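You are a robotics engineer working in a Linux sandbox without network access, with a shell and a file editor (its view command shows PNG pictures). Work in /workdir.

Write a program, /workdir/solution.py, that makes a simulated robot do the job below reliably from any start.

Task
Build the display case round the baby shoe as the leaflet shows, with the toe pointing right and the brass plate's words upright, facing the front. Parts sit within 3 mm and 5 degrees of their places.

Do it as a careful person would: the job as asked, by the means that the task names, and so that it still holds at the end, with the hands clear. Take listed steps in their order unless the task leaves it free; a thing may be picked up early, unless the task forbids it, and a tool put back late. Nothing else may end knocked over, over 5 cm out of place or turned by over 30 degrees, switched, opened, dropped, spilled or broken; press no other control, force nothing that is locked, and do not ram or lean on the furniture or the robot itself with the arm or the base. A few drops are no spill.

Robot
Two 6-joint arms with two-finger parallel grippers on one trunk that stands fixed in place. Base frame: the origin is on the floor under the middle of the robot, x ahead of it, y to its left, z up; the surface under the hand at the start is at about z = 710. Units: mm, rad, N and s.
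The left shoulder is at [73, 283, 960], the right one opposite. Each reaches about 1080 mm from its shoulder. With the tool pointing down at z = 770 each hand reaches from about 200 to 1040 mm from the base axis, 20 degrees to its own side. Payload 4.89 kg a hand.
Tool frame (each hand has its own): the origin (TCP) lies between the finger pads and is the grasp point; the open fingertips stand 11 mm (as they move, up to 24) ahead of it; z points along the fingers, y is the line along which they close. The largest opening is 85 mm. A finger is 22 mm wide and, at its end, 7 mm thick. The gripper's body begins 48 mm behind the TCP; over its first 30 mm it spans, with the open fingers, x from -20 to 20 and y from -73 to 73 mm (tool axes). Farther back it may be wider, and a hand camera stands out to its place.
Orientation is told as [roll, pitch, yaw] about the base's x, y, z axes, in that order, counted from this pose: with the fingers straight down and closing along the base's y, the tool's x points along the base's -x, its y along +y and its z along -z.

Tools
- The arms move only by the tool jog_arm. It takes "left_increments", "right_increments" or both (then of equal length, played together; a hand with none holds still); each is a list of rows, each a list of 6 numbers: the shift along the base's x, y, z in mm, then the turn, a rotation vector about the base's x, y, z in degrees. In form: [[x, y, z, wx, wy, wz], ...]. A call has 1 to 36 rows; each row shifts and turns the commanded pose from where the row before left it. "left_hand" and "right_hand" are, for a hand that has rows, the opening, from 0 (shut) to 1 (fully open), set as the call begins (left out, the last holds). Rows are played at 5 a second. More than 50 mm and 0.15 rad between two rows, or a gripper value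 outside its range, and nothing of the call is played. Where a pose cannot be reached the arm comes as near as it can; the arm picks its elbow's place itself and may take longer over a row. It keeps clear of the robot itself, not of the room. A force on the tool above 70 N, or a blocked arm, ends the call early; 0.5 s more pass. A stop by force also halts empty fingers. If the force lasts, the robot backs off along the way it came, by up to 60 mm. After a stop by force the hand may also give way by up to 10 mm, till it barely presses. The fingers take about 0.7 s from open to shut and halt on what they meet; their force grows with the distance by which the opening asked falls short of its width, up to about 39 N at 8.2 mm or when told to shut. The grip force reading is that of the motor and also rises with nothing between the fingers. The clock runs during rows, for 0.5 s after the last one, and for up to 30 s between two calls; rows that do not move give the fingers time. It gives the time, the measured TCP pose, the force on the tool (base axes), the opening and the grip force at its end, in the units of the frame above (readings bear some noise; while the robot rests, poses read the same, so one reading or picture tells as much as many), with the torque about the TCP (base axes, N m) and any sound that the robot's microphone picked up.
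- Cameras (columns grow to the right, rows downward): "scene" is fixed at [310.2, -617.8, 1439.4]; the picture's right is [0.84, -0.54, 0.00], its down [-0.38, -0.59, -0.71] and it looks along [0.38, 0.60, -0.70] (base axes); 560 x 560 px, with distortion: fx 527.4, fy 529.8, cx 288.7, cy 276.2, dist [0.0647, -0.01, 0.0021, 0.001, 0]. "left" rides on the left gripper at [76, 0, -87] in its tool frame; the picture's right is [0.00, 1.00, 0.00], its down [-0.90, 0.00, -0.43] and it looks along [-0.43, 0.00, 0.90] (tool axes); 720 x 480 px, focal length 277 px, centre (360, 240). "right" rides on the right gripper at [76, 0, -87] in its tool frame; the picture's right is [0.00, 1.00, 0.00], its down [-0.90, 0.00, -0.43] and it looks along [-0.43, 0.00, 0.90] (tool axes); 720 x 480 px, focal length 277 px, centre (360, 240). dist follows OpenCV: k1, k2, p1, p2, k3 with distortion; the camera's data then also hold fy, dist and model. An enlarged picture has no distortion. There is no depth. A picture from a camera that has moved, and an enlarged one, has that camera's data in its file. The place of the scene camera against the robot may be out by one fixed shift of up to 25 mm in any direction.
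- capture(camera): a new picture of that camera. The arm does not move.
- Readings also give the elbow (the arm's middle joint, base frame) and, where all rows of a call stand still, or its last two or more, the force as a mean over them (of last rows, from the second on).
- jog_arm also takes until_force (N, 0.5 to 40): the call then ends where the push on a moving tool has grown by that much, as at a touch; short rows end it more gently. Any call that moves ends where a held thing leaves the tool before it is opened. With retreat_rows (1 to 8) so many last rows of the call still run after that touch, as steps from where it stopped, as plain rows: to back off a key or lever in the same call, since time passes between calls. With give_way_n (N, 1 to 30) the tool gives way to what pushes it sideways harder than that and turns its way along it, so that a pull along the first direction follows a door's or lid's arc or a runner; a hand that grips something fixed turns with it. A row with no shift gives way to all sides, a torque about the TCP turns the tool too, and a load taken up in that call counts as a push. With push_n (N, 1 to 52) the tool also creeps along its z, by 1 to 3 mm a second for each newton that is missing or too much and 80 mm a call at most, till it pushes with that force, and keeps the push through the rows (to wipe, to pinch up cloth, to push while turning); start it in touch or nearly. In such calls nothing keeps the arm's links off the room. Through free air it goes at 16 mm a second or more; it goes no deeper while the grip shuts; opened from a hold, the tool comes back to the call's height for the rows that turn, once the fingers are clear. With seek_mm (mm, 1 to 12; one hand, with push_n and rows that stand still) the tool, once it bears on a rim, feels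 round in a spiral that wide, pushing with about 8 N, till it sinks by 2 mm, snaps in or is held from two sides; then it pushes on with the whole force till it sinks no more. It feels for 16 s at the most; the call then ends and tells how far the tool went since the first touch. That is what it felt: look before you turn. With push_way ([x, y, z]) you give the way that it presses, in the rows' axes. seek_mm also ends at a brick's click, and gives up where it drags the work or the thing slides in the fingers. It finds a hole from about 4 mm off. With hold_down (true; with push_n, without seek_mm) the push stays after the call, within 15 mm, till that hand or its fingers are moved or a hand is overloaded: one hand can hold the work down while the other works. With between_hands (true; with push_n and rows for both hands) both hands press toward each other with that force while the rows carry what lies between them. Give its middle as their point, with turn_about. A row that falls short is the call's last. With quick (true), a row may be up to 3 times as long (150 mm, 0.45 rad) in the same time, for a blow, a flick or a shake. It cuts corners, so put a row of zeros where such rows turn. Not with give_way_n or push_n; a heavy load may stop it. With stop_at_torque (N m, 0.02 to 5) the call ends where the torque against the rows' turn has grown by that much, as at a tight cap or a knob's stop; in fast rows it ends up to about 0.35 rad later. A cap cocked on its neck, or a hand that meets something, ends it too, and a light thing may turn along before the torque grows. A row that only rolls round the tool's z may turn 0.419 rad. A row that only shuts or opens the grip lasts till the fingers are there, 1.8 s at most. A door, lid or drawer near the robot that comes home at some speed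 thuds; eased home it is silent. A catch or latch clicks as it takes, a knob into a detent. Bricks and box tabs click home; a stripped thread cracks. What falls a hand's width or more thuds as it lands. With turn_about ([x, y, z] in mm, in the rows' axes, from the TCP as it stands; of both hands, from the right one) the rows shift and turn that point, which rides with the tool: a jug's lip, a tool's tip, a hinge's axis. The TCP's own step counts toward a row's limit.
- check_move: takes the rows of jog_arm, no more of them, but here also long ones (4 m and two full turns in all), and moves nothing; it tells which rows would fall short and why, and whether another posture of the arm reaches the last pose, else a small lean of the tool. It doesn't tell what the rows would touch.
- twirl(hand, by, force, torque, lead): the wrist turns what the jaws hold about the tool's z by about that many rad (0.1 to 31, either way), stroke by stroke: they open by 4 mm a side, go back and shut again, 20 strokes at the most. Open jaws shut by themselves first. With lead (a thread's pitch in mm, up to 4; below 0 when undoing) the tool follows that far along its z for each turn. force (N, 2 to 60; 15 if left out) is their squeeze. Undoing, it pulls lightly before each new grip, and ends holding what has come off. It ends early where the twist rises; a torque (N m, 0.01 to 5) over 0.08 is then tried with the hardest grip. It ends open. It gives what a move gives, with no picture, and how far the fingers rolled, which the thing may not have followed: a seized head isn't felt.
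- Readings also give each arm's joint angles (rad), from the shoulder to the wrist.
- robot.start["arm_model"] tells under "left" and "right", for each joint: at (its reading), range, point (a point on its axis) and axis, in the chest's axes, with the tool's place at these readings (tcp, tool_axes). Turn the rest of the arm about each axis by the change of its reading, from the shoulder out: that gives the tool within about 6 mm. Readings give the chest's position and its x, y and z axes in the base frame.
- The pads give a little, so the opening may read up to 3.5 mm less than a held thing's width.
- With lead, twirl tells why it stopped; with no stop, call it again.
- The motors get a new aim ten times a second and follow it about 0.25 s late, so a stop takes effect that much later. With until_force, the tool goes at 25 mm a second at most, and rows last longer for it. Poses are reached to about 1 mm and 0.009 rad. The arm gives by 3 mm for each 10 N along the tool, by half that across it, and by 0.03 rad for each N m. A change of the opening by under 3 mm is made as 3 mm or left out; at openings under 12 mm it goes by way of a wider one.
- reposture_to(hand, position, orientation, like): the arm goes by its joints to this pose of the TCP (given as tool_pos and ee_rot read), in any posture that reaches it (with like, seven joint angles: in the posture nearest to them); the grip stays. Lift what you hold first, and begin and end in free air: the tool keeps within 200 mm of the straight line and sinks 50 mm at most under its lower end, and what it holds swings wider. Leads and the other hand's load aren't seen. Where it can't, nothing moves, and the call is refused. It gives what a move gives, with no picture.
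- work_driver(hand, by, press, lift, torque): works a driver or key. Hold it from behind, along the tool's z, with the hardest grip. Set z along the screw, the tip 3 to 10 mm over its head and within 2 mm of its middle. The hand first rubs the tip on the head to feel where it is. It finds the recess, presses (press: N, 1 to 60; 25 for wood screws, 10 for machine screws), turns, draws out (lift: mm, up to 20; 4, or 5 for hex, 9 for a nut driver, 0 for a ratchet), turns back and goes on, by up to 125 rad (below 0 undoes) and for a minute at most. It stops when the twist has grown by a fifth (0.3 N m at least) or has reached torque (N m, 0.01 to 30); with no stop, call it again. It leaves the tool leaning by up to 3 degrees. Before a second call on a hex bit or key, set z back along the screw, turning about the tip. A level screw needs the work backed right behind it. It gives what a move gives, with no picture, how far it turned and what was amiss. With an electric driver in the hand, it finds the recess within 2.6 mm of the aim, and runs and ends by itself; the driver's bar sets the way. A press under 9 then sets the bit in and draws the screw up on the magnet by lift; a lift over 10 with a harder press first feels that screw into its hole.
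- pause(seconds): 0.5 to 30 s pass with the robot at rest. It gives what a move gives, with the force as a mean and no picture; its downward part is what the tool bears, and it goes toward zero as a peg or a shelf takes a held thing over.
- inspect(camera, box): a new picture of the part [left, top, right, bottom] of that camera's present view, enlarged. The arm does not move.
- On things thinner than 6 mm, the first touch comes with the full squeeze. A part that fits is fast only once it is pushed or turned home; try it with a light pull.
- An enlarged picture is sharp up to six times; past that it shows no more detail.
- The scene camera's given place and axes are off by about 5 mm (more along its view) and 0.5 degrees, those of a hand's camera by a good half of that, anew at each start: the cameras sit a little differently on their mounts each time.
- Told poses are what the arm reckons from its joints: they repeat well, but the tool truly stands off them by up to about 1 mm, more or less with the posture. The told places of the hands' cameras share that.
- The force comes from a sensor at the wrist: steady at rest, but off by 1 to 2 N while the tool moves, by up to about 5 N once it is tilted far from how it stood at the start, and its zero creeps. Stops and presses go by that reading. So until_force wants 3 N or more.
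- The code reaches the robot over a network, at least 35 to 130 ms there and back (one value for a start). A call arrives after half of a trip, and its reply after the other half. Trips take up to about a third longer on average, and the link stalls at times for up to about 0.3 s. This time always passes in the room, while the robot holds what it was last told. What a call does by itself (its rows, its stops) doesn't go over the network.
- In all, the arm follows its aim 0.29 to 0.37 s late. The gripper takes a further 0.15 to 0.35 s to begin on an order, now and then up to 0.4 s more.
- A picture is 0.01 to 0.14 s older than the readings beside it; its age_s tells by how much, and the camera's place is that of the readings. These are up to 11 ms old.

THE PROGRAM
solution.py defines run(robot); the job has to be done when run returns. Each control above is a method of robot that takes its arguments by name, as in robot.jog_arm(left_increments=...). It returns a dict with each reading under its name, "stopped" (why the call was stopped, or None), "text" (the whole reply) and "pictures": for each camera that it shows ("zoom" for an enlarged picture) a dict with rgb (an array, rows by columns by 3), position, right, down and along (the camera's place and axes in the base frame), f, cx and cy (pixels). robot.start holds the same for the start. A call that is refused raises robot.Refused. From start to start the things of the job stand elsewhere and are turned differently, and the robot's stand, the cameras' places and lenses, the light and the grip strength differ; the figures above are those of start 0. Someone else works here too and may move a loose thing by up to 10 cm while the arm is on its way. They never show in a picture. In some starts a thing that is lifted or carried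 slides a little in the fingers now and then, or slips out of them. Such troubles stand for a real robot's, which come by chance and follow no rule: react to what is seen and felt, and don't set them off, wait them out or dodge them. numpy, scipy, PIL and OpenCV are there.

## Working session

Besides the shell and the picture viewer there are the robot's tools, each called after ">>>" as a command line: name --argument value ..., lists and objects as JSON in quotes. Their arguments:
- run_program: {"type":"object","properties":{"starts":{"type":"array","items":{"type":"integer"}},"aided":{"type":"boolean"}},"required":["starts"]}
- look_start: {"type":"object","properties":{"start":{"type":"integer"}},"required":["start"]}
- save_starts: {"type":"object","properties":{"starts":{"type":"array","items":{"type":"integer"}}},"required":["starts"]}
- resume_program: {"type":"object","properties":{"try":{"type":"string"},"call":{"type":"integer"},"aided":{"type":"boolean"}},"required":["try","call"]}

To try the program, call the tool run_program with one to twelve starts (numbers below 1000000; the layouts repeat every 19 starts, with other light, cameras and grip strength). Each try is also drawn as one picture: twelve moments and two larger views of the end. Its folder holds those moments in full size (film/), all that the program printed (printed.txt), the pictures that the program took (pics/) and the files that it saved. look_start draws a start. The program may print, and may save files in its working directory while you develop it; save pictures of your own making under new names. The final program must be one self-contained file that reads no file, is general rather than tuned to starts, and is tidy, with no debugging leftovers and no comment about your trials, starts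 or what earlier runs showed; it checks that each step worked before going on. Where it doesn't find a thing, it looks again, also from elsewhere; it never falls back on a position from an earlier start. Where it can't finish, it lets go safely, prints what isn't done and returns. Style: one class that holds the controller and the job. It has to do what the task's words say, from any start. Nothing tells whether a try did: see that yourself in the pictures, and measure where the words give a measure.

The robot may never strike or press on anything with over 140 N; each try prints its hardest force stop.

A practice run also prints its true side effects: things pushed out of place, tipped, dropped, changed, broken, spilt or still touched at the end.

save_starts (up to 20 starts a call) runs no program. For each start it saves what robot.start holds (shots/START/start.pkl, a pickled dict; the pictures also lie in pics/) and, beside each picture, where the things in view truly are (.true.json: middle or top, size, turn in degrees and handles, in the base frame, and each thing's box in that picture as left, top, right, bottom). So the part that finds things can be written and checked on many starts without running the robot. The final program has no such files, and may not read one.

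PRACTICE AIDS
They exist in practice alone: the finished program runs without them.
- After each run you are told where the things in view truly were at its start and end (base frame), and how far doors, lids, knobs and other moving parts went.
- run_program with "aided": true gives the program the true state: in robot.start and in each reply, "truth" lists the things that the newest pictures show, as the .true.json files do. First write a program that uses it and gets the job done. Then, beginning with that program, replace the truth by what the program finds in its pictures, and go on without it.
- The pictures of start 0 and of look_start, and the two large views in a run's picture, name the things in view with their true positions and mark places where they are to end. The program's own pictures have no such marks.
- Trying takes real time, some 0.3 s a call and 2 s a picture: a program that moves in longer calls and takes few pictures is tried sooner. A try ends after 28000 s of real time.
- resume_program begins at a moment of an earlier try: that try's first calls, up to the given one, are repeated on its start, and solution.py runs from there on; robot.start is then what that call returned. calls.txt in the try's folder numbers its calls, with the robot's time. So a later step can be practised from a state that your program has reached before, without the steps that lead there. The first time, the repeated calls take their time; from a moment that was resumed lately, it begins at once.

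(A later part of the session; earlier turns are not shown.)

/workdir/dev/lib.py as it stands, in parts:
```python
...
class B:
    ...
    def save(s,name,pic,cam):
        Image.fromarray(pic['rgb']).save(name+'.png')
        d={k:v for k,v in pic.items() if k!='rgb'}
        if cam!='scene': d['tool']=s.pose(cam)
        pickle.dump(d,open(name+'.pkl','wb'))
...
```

View /workdir/dev/a.png

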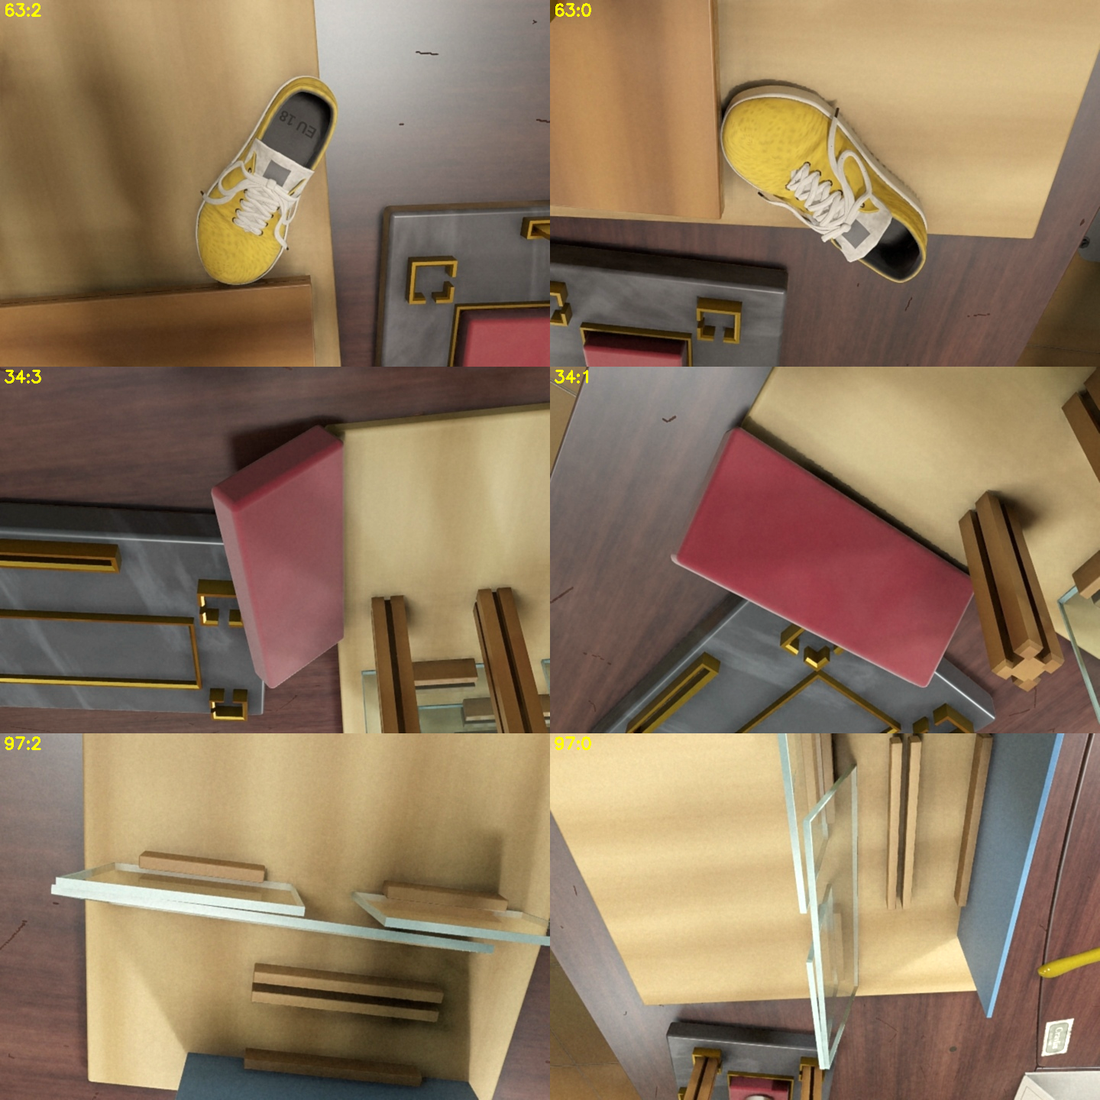

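```bash
cd /workdir/runs; awk '/> install long pane c4/,/!! c476/' 033_start255/log.txt | cut -c1-190; echo; awk '/> install back right post c1/,/!! c212/' 033_start258/log.txt | cut -c1-190; echo;  awk '/> install lid c/,/#155/' 033_start250/log.txt | grep -v "d=\[0. 0. 0.\]"| cut -c1-170 | head -42
```

```text
> install long pane c460
    c462 t=956 l d=[0. 0. 0.] at [794.8 79.0 896.1 | y-103.5 t27.4] F [0.7, -1.7, 0.2] w 17.2 left_hand=0.20 
  #127 ok  long pane s=0.99 n=349 p=0.50 [818.1 41.5 719.6 | y-8.3 t12.1] [ 0.1  0.9  1.1 -0.  -0.   0. ]
    c464 t=959 l d=[ -0.09   1.61 -42.41] at [793.9 80.7 853.9 | y-103.5 t27.4] F [0.5, -1.0, 0.5] w 17.2 
  #128 ok  long pane s=0.98 n=275 p=0.50 [818.3 41.5 719.6 | y-8.4 t12.2] [ 0.2  0.1 -0.1 -0.1 -0.1 -0.1]
    c466 t=961 l d=[ 0.83  0.14 -0.33] at [795.3 80.2 853.9 | y-104.1 t27.8] F [0.3, -1.7, 0.1] w 17.2 
    c467 t=965 l d=[  7.81  -0.6  -39.42] at [803.5 80.5 814.2 | y-104.1 t27.8] F [0.2, -1.7, 0.7] w 17.2 
    c468 t=967 l d=[0. 0. 0.] at [803.5 80.5 814.2 | y-104.1 t27.8] F [0.5, -1.6, 0.8] w 2.8 left_hand=0.00 
    c469 t=969 l d=[ 0.  0. 18.] at [803.8 80.8 832.6 | y-104.1 t27.8] F [0.3, -1.3, -0.6] w 2.8 
> line_up c470
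  #129 ok  plinth s=0.99 n=439 p=0.80 [703.0 -190.4 734.5 | y-17.4 t0.1] [ 0.   0.5  0.2  0.  -0.1  0.1]
  guides r s=0.83 n=287 [ 0.29 -0.22  0.01 -0.02]
  #130 ok  plinth s=0.98 n=476 p=0.82 [702.8 -190.9 734.4 | y-17.4 t0.1] [ 0.  -0.5 -0.1 -0.   0.  -0.1]
  guides l s=0.64 n=188 [ 0.65 -0.47 -0.   -0.11]
! line_up: the place of the long pane is not in order
! install: the place of the long pane is not in order
!! c476 the place of the long pane is not in order

> install back right post c198
    c201 t=347 l d=[0. 0. 0.] at [723.3 195.9 892.4 | y-3.5 t25.0] F [0.1, -0.5, -0.4] w 32.0 left_hand=0.38 
  #67 ok  back right post s=0.94 n=244 p=0.79 [727.7 196.2 718.6 | y-2.9 t0.2] [-0.5 -0.2 -0.1 -0.1  0.1  0.3]
    c203 t=350 l d=[ -0.56   0.45 -36.56] at [722.6 196.6 856.1 | y-3.0 t25.0] F [0.1, -0.8, -0.1] w 32.0 
  #68 ok  back right post s=0.94 n=242 p=0.70 [728.0 196.2 718.6 | y-3.0 t0.3] [ 0.3 -0.   0.  -0.   0.1 -0.1]
    c205 t=352 l d=[ 0.64 -0.26 -0.22] at [722.6 196.6 856.2 | y-3.0 t25.0] F [0.1, -0.8, 0.1] w 32.0 
    c206 t=356 l d=[  0.64  -0.23 -40.32] at [723.2 196.4 815.2 | y-3.0 t25.0] F [0.2, -1.6, -0.1] w 32.0 
    c207 t=358 l d=[0. 0. 0.] at [723.2 196.4 815.2 | y-3.0 t25.0] F [0.2, -1.5, 0.1] w 17.9 left_hand=0.00 
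    c208 t=360 l d=[ 0.  0. 18.] at [723.1 196.4 833.2 | y-3.0 t25.0] F [-0.2, -1.0, -0.5] w 17.9 
> line_up c209
  #69 ok  back right post s=0.74 n=202 p=0.59 [839.1 -88.3 775.2 | y-2.9 t0.6] [ 125.5 -278.2   57.4    0.2    0.3    0.1]
  #70 ok  plinth s=0.68 n=239 p=0.74 [793.0 4.5 732.3 | y-2.9 t0.0] [ 2.1  1.5 -1.8  0.1  0.   0.1]
  guides l s=0.39 n=117 [-0.42  0.44 -0.    0.01]
! line_up: the place of the back right post is not in order
! install: the place of the back right post is not in order
!! c212 the place of the back right post is not in order

> install lid c484
  #136 ok  lid s=0.99 n=248 p=0.86 [854.4 -336.5 722.3 | y-4.0 t0.4] [ 0.2  0.1 -0.1  0.   0.3 -0. ]
    c488 t=866 r d=[  0.25  -0.63 -88.09] at [849.8 -336.0 804.8 | y-3.9 t19.7] F [0.1, 0.9, 0.8] w 38.5 
  #137 ok  lid s=0.99 n=237 p=0.85 [854.0 -337.1 722.6 | y-4.0 t0.4] [-0.4 -0.6  0.3 -0.1  0.  -0. ]
    c490 t=867 r d=[ 0.32 -0.53  0.24] at [850.9 -336.6 804.9 | y-3.9 t19.7] F [-0.2, 0.7, 1.0] w 38.5 
    c491 t=871 r d=[ -0.79  -0.1  -39.85] at [849.3 -337.0 766.0 | y-3.9 t19.7] F [-0.7, 0.7, 0.7] w 38.5 
    c493 t=875 r d=[ 0.  0. 18.] at [849.4 -336.7 783.5 | y-3.9 t19.7] F [-0.1, 0.8, -1.2] w 23.9 
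> line_up c494
  #138 ok  lid s=0.68 n=212 p=0.65 [798.3 -57.0 854.7 | y1.0 t1.9] [-76.  275.  132.8  -1.5  -1.2   5. ]
  #139 ok  plinth s=0.75 n=265 p=0.94 [805.0 -57.0 733.2 | y-2.6 t0.1] [-0.2  0.3 -0.3  0.  -0.   0. ]
  guides r s=0.98 n=43 [-0.17  0.05 -0.    0.04]
    c498 t=884 r d=[ 7.27 -1.3  -0.04] at [807.2 -57.4 895.1 | y-6.8 t19.1] F [-0.2, 0.5, -0.9] w 23.7 
    c499 t=885 r d=[-0.03 -0.7  -9.15] at [806.9 -57.8 886.0 | y-7.1 t18.9] F [-0.6, 0.4, -0.7] w 23.7 
  #140 ok  lid s=0.72 n=212 p=0.76 [805.0 -55.6 843.0 | y-2.6 t1.4] [  6.5   1.7 -11.7   2.4   2.1  -3.5]
  #141 ok  plinth s=0.82 n=215 p=0.95 [806.7 -56.9 733.3 | y-2.6 t0.0] [ 1.7  0.1  0.1  0.  -0.   0. ]
  guides r s=1.00 n=39 [-1.79 -0.01  0.   -0.03]
    c503 t=888 r d=[ 0.74 -0.82  2.34] at [808.1 -58.6 888.0 | y-6.9 t20.1] F [-0.3, 0.8, -0.6] w 23.7 
    c504 t=889 r d=[-0.36 -0.1   0.34] at [807.0 -58.9 888.5 | y-6.9 t20.1] F [-0.3, 0.6, -0.8] w 23.7 
  #142 ok  lid s=0.96 n=213 p=0.79 [806.5 -57.4 843.3 | y-2.1 t1.7] [ 1.6 -1.8  0.4  1.  -0.9  0.5]
  #143 ok  plinth s=0.64 n=291 p=0.91 [805.8 -56.6 733.2 | y-2.0 t0.0] [-0.9  0.3 -0.1 -0.   0.   0.6]
  guides r s=0.97 n=63 [-0.84 -1.44 -0.   -0.27]
    c508 t=892 r d=[-1.91  0.82  1.92] at [805.1 -58.0 890.7 | y-6.4 t20.6] F [-0.1, 0.9, -0.4] w 23.7 
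    c509 t=894 r d=[-0.14 -0.24 -0.28] at [805.1 -58.0 890.7 | y-6.4 t20.6] F [0.1, 0.7, -0.6] w 23.7 
  #144 ok  lid s=0.96 n=213 p=0.79 [805.2 -57.4 845.5 | y-2.1 t0.2] [-1.3  0.   2.2 -1.4 -0.5 -0. ]
  #145 BAD plinth s=0.60 n=159 p=0.93 [808.6 -56.9 733.4 | y-2.5 t0.0] [ 2.8 -0.2  0.2  0.  -0.  -0.5]
  guides r s=0.60 n=159 [ 2.78 -0.21  0.17 -0.48]
! line_up: the plinth is not where it should be
! install: the plinth is not where it should be
!! c511 the plinth is not where it should be
> empty_hand c511
> set_down c512
    c513 t=899 r d=[ 0.  0. 18.] at [805.3 -58.6 908.2 | y-6.4 t20.6] F [-0.3, 1.1, -0.8] w 23.7 
    c515 t=905 r d=[ 0.18 -0.62 -3.  ] at [854.8 -337.8 798.6 | y12.1 t20.6] F [-0.3, 1.0, -1.0] w 23.7 
    c517 t=908 r d=[-0.36  1.17 -3.9 ] at [854.7 -336.0 798.2 | y12.1 t20.7] F [-0.1, 0.8, -0.2] w 23.7 
    c519 t=911 r d=[-0.16 -0.73 -3.9 ] at [854.0 -337.0 798.2 | y12.1 t20.6] F [-0.3, 1.1, -0.7] w 23.7 
  hover miss [-0.58 -0.28  0.3 ]
  TRUE hover case lid [  58.74 -277.84  -48.  ] yaw 18.0 tilt 0
    c521 t=915 r d=[  0.     0.   -50.91] at [854.6 -337.2 772.7 | y12.1 t20.6] F [-0.2, 0.4, -0.8] w 23.7 STOP row 19 (right hand): touch
  TRUE free case lid [  59.74 -277.81  -80.  ] yaw 18.0 tilt 0
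> find plinth c525
  #146 BAD plinth s=0.15 n=1112 p=0.97 [688.1 -20.8 733.5 | y-2.5 t0.0] [-118.9   31.5    0.3    0.    -0.    -0.5]
  #147 BAD plinth s=0.18 n=1059 p=0.98 [686.7 -51.9 733.5 | y-2.5 t0.0] [-119.2    0.4    0.3    0.     0.    -0.5]
```

```bash
cd /workdir/dev; cat ov.py; python ov.py ../runs/033_start258 69 70; cp a.png b.png; python ov.py ../runs/033_start255 129 130; cp a.png c.png; python ov.py ../runs/033_start250 138 145; python - <<'E'
from PIL import Image
ims=[Image.open(f) for f in ('b.png','c.png','a.png')]
M=Image.new('RGB',(1440,1440))
for k,i in enumerate(ims): M.paste(i.resize((1440,480)),(0,480*k))
M.save('a.png')
E
```

```text
"""ov.py rundir n n n ... : overlays"""
from core import *
ITEMS={t.name:t for t in [make_plinth(),make_board('left'),make_board('right'),*make_parts()]}
def ld(run,n):
    jpg,pose,f,c,sc,name,fit,prev,others,held=pickle.load(open(f'{run}/v{int(n):03d}.pkl','rb'))
    return View(cv2.imdecode(jpg,1).astype(np.float32),pose,f,c,sc),name,fit,prev,others,held
if __name__=='__main__':
    import os
    run=sys.argv[1] if '/' in sys.argv[1] else glob.glob(f'/workdir/runs/{sys.argv[1]}')[0]; ims=[]
    for n in sys.argv[2:]:
        v,name,fit,prev,others,held=ld(run,n.rstrip('r'))
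        im=draw(v,[] if n.endswith('r') else [(ITEMS[name].kind.shape,fit,others)],1,1.25); cv2.putText(im,f'{n} {name}',(5,20),0,.7,(255,255,0),2); ims.append(im)
    if len(ims)>4: ims=[cv2.resize(i,None,fx=.7,fy=.7,interpolation=cv2.INTER_AREA) for i in ims]
    show(ims,3 if len(ims)>4 else min(2,len(ims)))
```

View /workdir/dev/a.png

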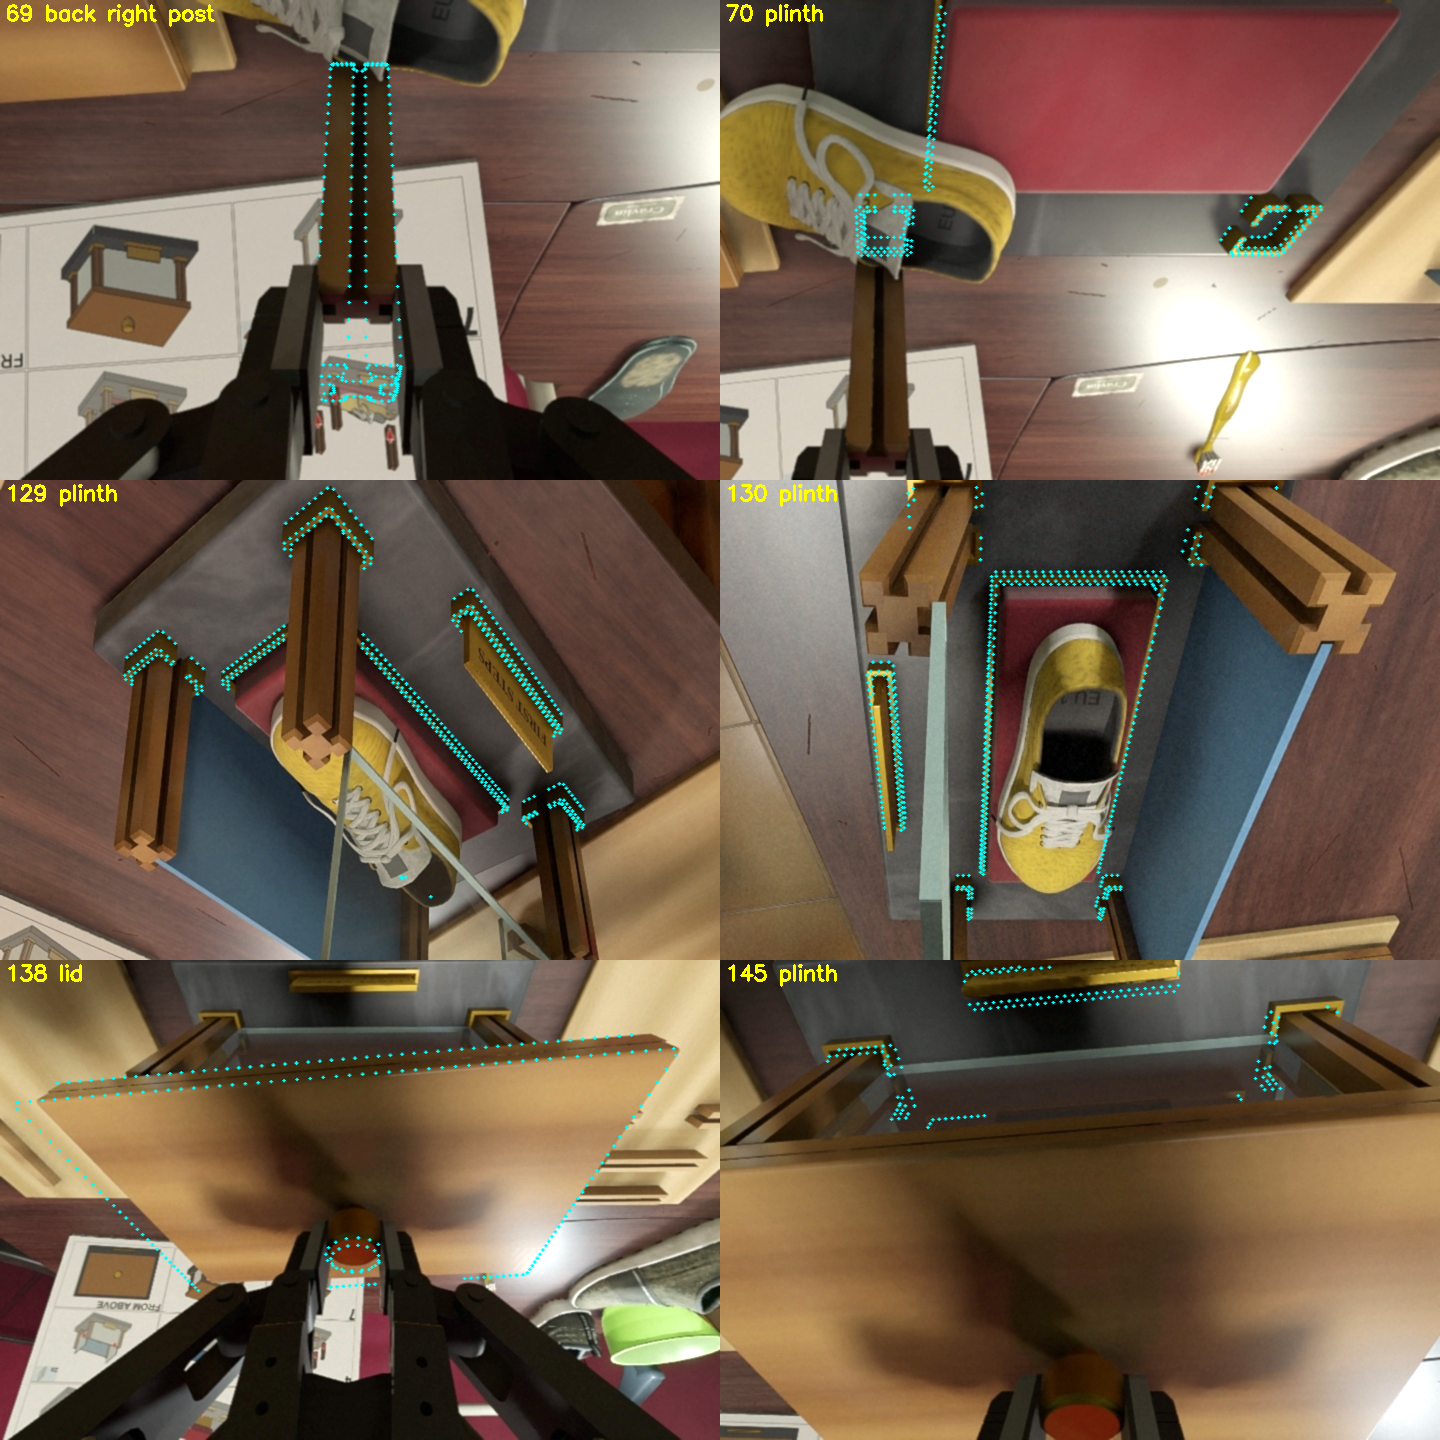

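```bash
cd /workdir && wc -l src/*.py && cat src/00_head.py src/10_geometry.py src/25_kit.py
```

```text
   28 src/00_head.py
  142 src/10_geometry.py
  180 src/20_shapes.py
  167 src/25_kit.py
  201 src/30_vision.py
  109 src/35_locate.py
  176 src/40_base.py
  204 src/50_find.py
   97 src/55_plan.py
  436 src/60_build.py
 1740 total
"""Builds the display case round the baby shoe."""
from collections import namedtuple
from functools import cache
from itertools import product
from types import SimpleNamespace

import cv2
import numpy as np
from numpy.linalg import inv, norm
from scipy.interpolate import CubicSpline
from scipy.ndimage import distance_transform_edt, gaussian_filter1d, maximum_filter, uniform_filter1d
from scipy.optimize import least_squares
from scipy.spatial.transform import Rotation

SIDE = {"left": 1, "right": -1}
OTHER = {"left": "right", "right": "left"}
FULL_OPENING, EMPTY_OPENING = 85.0, 1.2
ARM_STRETCH, WRIST_OFFSET, WRIST_LINK, WRIST_TO_TCP = 808.0, 127.0, 100.0, 242.0
MAX_TILT, MAX_ROLL = 62.0, 168.0
TABLE_HEIGHT, SAFE_HEIGHT, HEADROOM = 710.0, 866.0, 17.0
MAX_STEPS, MAX_SETBACKS, MAX_RESCUES = 160, 6, 10

Shape = namedtuple("Shape", "points ways faces solids spots")
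Kind = namedtuple("Kind", "shape outline pressed bounds turns aliases entry grips spare_grips rests glazed")
Grip = namedtuple("Grip", "rank pose approach width opening shallow")
View = namedtuple("View", "image pose f centre screens")
Fit = namedtuple("Fit", "pose support count")
Plan = namedtuple("Plan", "cost hand start grip end")
# ---------------------------------------------------------------- geometry

def frame(pos=(0, 0, 0), yaw=0.0, pitch=0.0, roll=0.0):
    """A 4x4 pose; the angles are degrees about the fixed x, y and z axes."""
    pose = np.eye(4)
    pose[:3, :3] = Rotation.from_euler("xyz", [roll, pitch, yaw], degrees=True).as_matrix()
    pose[:3, 3] = pos
    return pose


def nudge(delta):
    """The pose of a shift (mm) and a rotation vector (rad)."""
    pose = np.eye(4)
    pose[:3, :3] = Rotation.from_rotvec(delta[3:]).as_matrix()
    pose[:3, 3] = delta[:3]
    return pose


def delta_of(pose):
    return np.r_[pose[:3, 3], Rotation.from_matrix(pose[:3, :3]).as_rotvec()]


def apply(pose, points):
    return np.asarray(points, float) @ pose[:3, :3].T + pose[:3, 3]


def shifted(pose, shift):
    pose = pose.copy()
    pose[:3, 3] += shift
    return pose


def raised(pose, height):
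    """The pose, lifted to the height if it is below it."""
    return shifted(pose, [0, 0, max(0.0, height - pose[2, 3])])


def backed(pose, distance=40.0):
    """The pose of a hand, drawn back along the steepest way that lies in the plane of its pads."""
    way = [0, 0, 1] - pose[2, 1] * pose[:3, 1]
    return shifted(pose, distance * way / norm(way))


def alike(first, second, shift, turn):
    """Whether two poses are within so many mm and degrees of each other."""
    delta = delta_of(inv(first) @ second)
    return norm(delta[:3]) < shift and np.degrees(norm(delta[3:])) < turn


def between(start, end, pace):
    """Poses from one pose to another, at most the pace (mm) and 7.5 degrees apart."""
    a, b = (np.r_[p[:3, 3], Rotation.from_matrix(p[:3, :3]).as_euler("xyz", degrees=True)[::-1]] for p in (start, end))
    count = int(np.ceil(max(1, norm((b - a)[:3]) / pace, np.abs(b - a)[3:].sum() / 7.5)))
    return [frame(values[:3], *values[3:]) for values in np.linspace(a, b, count + 1)[1:]]


def yaw_of(pose):
    return np.degrees(np.arctan2(pose[1, 0], pose[0, 0]))


def tilt_of(pose):
    return np.degrees(np.arccos(np.clip(pose[2, 2], -1, 1)))


def wrap(angle, period=360.0):
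    return (angle + period / 2) % period - period / 2


def path_edges(corners, z, closed=True):
    """The edges along a list of (x, y) corners at one height."""
    points = [(x, y, z) for x, y in corners]
    return list(zip(points, points[1:] + points[:1] if closed else points[1:]))


def smooth_path(knots, steps, ends="natural"):
    return CubicSpline(np.arange(len(knots)), knots, bc_type=ends)(np.arange((len(knots) - 1) * steps + 1) / steps)


def rectangle(hx, hy, x=0.0, y=0.0):
    return [(x - hx, y - hy), (x + hx, y - hy), (x + hx, y + hy), (x - hx, y + hy)]


def uprights(corners, z0, z1):
    return [((x, y, z0), (x, y, z1)) for x, y in corners]


def solid(hx, hy, z0, z1, x=0.0, y=0.0):
    return (x - hx, y - hy, z0), (x + hx, y + hy, z1)


def corners_of(pose, solids, margin=0.0):
    """The corners of one box round all the boxes."""
    return apply(pose, list(product(*zip(solids[:, 0].min(0) - margin, solids[:, 1].max(0) + margin))))


def table_patch(centre, reach, height):
    """The corners of the room over a square of the table."""
    return corners_of(frame((*centre[:2], TABLE_HEIGHT)), np.array([solid(reach, reach, 0, height)]))


def inside(points, bodies, margin):
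    """Which points lie within the margin of any of the bodies, each given as (pose, boxes)."""
    within = np.zeros(len(points), bool)
    for pose, boxes in bodies:
        local = apply(inv(pose), points)[:, None]
        within |= ((local > boxes[:, 0] - margin) & (local < boxes[:, 1] + margin)).all(2).any(1)
    return within


def gap(first, second):
    """The room between two bodies; negative where they overlap."""
    a, b = first[0][:3, :3].T, second[0][:3, :3].T
    axes = np.vstack([a, b, np.cross(a[:, None], b).reshape(9, 3)])
    axes = axes[norm(axes, axis=1) > 0.05]
    axes = (axes / norm(axes, axis=1, keepdims=True)).T
    middles = [apply(pose, boxes.mean(1)) @ axes for pose, boxes in (first, second)]
    halves = [(boxes[:, 1] - boxes[:, 0]) / 2 @ np.abs(pose[:3, :3].T @ axes) for pose, boxes in (first, second)]
    return (np.abs(middles[0][:, None] - middles[1]) - halves[0][:, None] - halves[1]).max(2).min()


def block_edges(hx, hy, z0, z1, x=0.0, y=0.0):
    corners = rectangle(hx, hy, x, y)
    return path_edges(corners, z0) + path_edges(corners, z1) + uprights(corners, z0, z1)


def spots(colour, xs, ys, zs):
    """A grid of points that show a colour."""
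    return [(*point, *colour) for point in product(xs, ys, zs)]


def make_shape(edges, solids, spacing, fine=None, paint=()):
    """Sample points along the edges (short ones more finely), with the boxes that can hide them."""
    points, ways = [], []
    for a, b in np.array(edges, float):
        length = norm(b - a)
        count = max(1, round(length / (fine if fine and length < 8 else spacing)))
        points += [a + (b - a) * (k + 0.5) / count for k in range(count)]
        ways += [(b - a) / length] * count
    return Shape(np.array(points), np.array(ways), np.zeros((len(points), 3)),
                 np.array(solids, float).reshape(-1, 2, 3), np.array(paint, float).reshape(-1, 5))




def grips(anchors, width, pitches, bites=(12,), skews=(0,), yaws=(0,), play=14):
    """Grips, best first. At an anchor the jaws close along its y, and the fingertips reach past it by the bite.
    With a skew the hand comes in rolled against the part, which then swings into line as it is lifted."""
    found = []
    for rank, (bite, skew, pitch, anchor) in enumerate(product(bites, skews, pitches, anchors)):
        depth = bite + 11 * abs(np.sin(np.radians(pitch)))
        middle = frame((0, 0, depth / 2 - fingertip_lead(width)))
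        opening = width + play + (depth + 1) * abs(np.tan(np.radians(skew)))
        for yaw in yaws:
            pose = anchor @ frame(pitch=pitch) @ frame((0, 0, fingertip_lead(width) - bite), yaw)
            found.append(Grip(rank, pose, pose @ middle @ frame(roll=skew) @ inv(middle), width, opening, False))
    return found


def rated(candidates, bounds):
    """Those grips that get hold of the part, ranked by how much of it the pads cover and how well it balances."""
    middle, found = corners_of(np.eye(4), bounds).mean(0), []
    for grip in candidates:
        tip = -fingertip_lead(grip.width)
        cover = -gap((grip.pose, np.array([solid(11, 100, tip, tip + 37)])), (np.eye(4), bounds))
        if cover > 1.2:
            rank = 20 / min(cover, 20) + tilt_of(inv(grip.pose) @ grip.approach) / 10
            rank += norm(apply(grip.pose, [0, 0, tip]) - middle) / 40
            found.append(grip._replace(rank=rank, shallow=cover < 4))
    return found


def turns(yaws, rolls=(0,), height=0.0):
    """Turns about a part's middle; a roll of 180 puts it upside down."""
    return [frame((0, 0, height * roll / 180), yaw, 0, roll) for roll, yaw in product(rolls, yaws)]


def postures(pitches=(0,), rolls=(0,), yaws=range(0, 360, 30)):
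    return [frame((0, 0, 0), *angles) for angles in product(yaws, pitches, rolls)]


def kind(shape, bounds, **traits):
    """A sort of thing. outline: what a search looks for; pressed: its shape in a grip; bounds: the room it takes;
    turns: those that leave it the same; aliases: those that only a close look tells apart; entry: the height over
    its seat at which it enters; grips: those to fit it with; spare_grips: those to take it up from any pose;
    rests: groups of sites and postures to set it down in, best first; glazed: whether it is clear."""
    bounds = np.array(bounds, float)
    plain = Kind(shape, shape, shape, bounds, turns([0]), turns([0]), 0.0, [], [], [], False)._replace(**traits)
    return plain._replace(spare_grips=rated(plain.spare_grips, bounds))


def box_kind(shape, hx, hy, height, **traits):
    outline = make_shape(block_edges(hx, hy, 0, height), [], 3.0, paint=shape.spots)
    return kind(shape, [solid(hx, hy, 0, height)], outline=outline, **traits)


def rim_anchors(half, height):
    """Anchors along the top edge and one side edge of a sheet."""
    top = [frame((0, y, height), -90) for y in np.linspace(10 - half, half - 10, round(half / 15))]
    side = [frame((0, half, z), -90, -90) for z in np.linspace(10, height - 10, max(1, round(height / 30)))]
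    return top + side


def rim_grips(anchors):
    return (grips(anchors, 3, range(-60, 61, 15), (20, 10, 3), play=10)
            + grips(anchors, 3, range(-45, 46, 15), (14, 8, 4), (-36, -24, -12, 12, 24, 36), play=6))


def pane_kind(half, colour, offsets):
    return box_kind(sheet_shape(half, 99, colour), 1.5, half, 99,
                    turns=turns((0, 180), (0, 180), 99), entry=POST_HEIGHT,
                    grips=grips([frame((0, y, 86), -90) for y in offsets], 3, (-25, -35, -12)),
                    spare_grips=rim_grips(rim_anchors(half, 99)), glazed=colour == GLASS,
                    rests=[(RACK_SITES[:4], postures(yaws=[0])), (RACK_SITES[:4], postures(rolls=[90], yaws=[0]))])


def plate_kind():
    flips = turns((0, 180), (0, 180), 32)
    by_its_ends = grips([frame((0, 0, z)) for z in (8, 16, 24)], 70, range(-165, 181, 15), range(-10, 13, 2),
                        yaws=(0, 180), play=11)
    by_its_rim = rim_grips([flip @ anchor for flip, anchor in product(flips, rim_anchors(35, 32))])
    return box_kind(sheet_shape(35, 32, BRASS), 1.5, 35, 32, aliases=flips, entry=9,
                    grips=grips([frame((0, 0, 30.5))], 3, [0], yaws=(-90, 90)),
                    spare_grips=by_its_ends + by_its_rim,
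                    rests=[(RACK_SITES, postures(yaws=(0, 180))),
                           (OPEN_SITES, postures([90], yaws=(-105, 105)) + postures([-90], yaws=(-75, 75))),
                           (RACK_SITES, postures(rolls=(-90, 90), yaws=(0, 180)))])


def post_kind():
    return box_kind(post_shape(), 9, 9, POST_HEIGHT, turns=turns(range(0, 360, 90)), entry=10,
                    aliases=turns([0], (0, 180), POST_HEIGHT),
                    grips=grips([frame((0, 0, 86))], 18, (-25, -35, -12, -45)),
                    spare_grips=grips([frame((0, 0, z)) for z in range(14, 87, 18)], 18, range(-165, 181, 15),
                                      (12, 7, 3, 0, -4), play=10),
                    rests=[(OPEN_SITES, postures(yaws=(0, 30, 60))), (OPEN_SITES, postures([90], yaws=(-105, 105)))])


def pad_kind():
    across = grips([frame((0, y, 9), -90) for y in range(-54, 55, 18)], 58, range(-90, 91, 15), (6, 0, -5))
    by_its_faces = grips([frame((29, y, 9), 90, 0, 90) for y in (-30, 0, 30)], PAD_HEIGHT, (-30, 0, 30), [20])
    return kind(pad_shape(), [solid(29, 67, 0, PAD_HEIGHT)], turns=turns((0, 180), (0, 180), PAD_HEIGHT), entry=5,
                grips=grips([frame((0, y, 19.4), -90) for y in (0, -12, 12, -24, 24, -36, 36)], 58, [0]),
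                spare_grips=across + by_its_faces,
                rests=[(OPEN_SITES, postures(yaws=(-30, 0, 30))), (OPEN_SITES, postures([45]))])


def shoe_kind():
    by_its_waist = [grip for yaw in (-90, 90)
                    for grip in grips([frame((-1.4, y, 19), yaw) for y in (0, 12)], 41.5, (0, -15), play=24)]
    across = grips([frame((-2, y, 19), -90) for y in (0, 12, 30)], 39, range(-165, 181, 15),
                   (12, 4), (-15, 0, 15), (0, 180), 26)
    by_its_sole = grips([frame((0, y, 18), yaw, 0, 90) for y, yaw in product((-15, 0), (-90, 90))], 36, (-30, 0, 30),
                        (12, 4), (-15, 0, 15), (0, 180), 34)
    return kind(shoe_shape(), [solid(26.5, 30, 0, 30, 0, -30), solid(20, 30, 0, 50, -1, 30)], pressed=shoe_shape(0.95),
                grips=by_its_waist, spare_grips=across + by_its_sole,
                rests=[(OPEN_SITES, postures()), (OPEN_SITES, postures((-30, 30)) + postures(rolls=(-35, 35))),
                       (OPEN_SITES, postures(rolls=(-70, 70)))])


def lid_kind():
    return kind(lid_shape(), [solid(64.5, 102.5, 0, 14), solid(12, 12, 14, 37)], turns=turns((0, 180)),
                aliases=turns([0], (0, 180), 14), entry=LID_SKIRT,
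                grips=[grip for yaw in (0, 90) for grip in grips([frame((0, 0, 31), yaw)], 24, (-20, -30, -8))],
                spare_grips=grips([frame((0, 0, 31), yaw) for yaw in range(0, 180, 15)], 24,
                                  range(-50, 51, 10), (12, 6)),
                rests=[([LID_SITE], postures(yaws=(-20, 0, 20))), ([LID_SITE], postures((-20, 0, 20), (-20, 0, 20)))])


def thing(name, sort, stage=1, place=None, home=None):
    """One thing, with its step in the leaflet, its place on the plinth and the site where it comes packed."""
    return SimpleNamespace(name=name, kind=sort, stage=stage, place=place, home=home,
                           pose=None, lost=True, fitted=False, rescues=0)


def is_sheet(item):
    return item.kind.bounds[0, 1, 0] - item.kind.bounds[0, 0, 0] < 4


def is_pane(item):
    return item.kind.entry == POST_HEIGHT


def make_plinth():
    fittings = [solid(12.5, 12.5, 0, 10, x, y) for x, y in rectangle(SOCKET_X, SOCKET_Y)]
    fittings += [solid(32.8, 70.8, 0, 5), solid(5, SLOT_LENGTH / 2, 0, 9, SLOT_X)]
    stone = solid(80, 112, -PLINTH_HEIGHT, 0, -8)
    return thing("plinth", kind(plinth_shape(), [*fittings, stone], outline=stone_shape()))


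def make_board(side):
    shape = board_shape(side)
    return thing(f"{side} board", kind(shape, [*shape.solids, solid(150, 120, -BOARD_HEIGHT, 0)]))


def make_parts():
    """The parts in the leaflet's order."""
    post, short_pane = post_kind(), pane_kind(44.5, GLASS, (5,))
    return [thing("felt pad", pad_kind(), 2, frame(), ("left", (-110, -35, 0))),
            thing("brass plate", plate_kind(), 2, frame((SLOT_X, 0, 0)), RACK_SITES[4]),
            thing("baby shoe", shoe_kind(), 3, frame((0, 0, PAD_HEIGHT))),
            thing("back right post", post, 4, frame((SOCKET_X, -SOCKET_Y, 0)), ("left", (-40, -90, 0))),
            thing("back left post", post, 4, frame((SOCKET_X, SOCKET_Y, 0)), ("left", (-40, -30, 0))),
            thing("front right post", post, 4, frame((-SOCKET_X, -SOCKET_Y, 0)), ("left", (-40, 30, 0))),
            thing("front left post", post, 4, frame((-SOCKET_X, SOCKET_Y, 0)), ("left", (-40, 90, 0))),
            thing("long pane", pane_kind(82.5, GLASS, (30, 10)), 5, frame((-SOCKET_X, 0, 0)), RACK_SITES[2]),
            thing("back panel", pane_kind(82.5, BLUE, (30, 10)), 5, frame((SOCKET_X, 0, 0)), RACK_SITES[3]),
            thing("right pane", short_pane, 6, frame((0, -SOCKET_Y, 0), 90), RACK_SITES[1]),
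            thing("left pane", short_pane, 6, frame((0, SOCKET_Y, 0), 90), RACK_SITES[0]),
            thing("lid", lid_kind(), 7, frame((0, 0, POST_HEIGHT - LID_SKIRT)), LID_SITE)]
```

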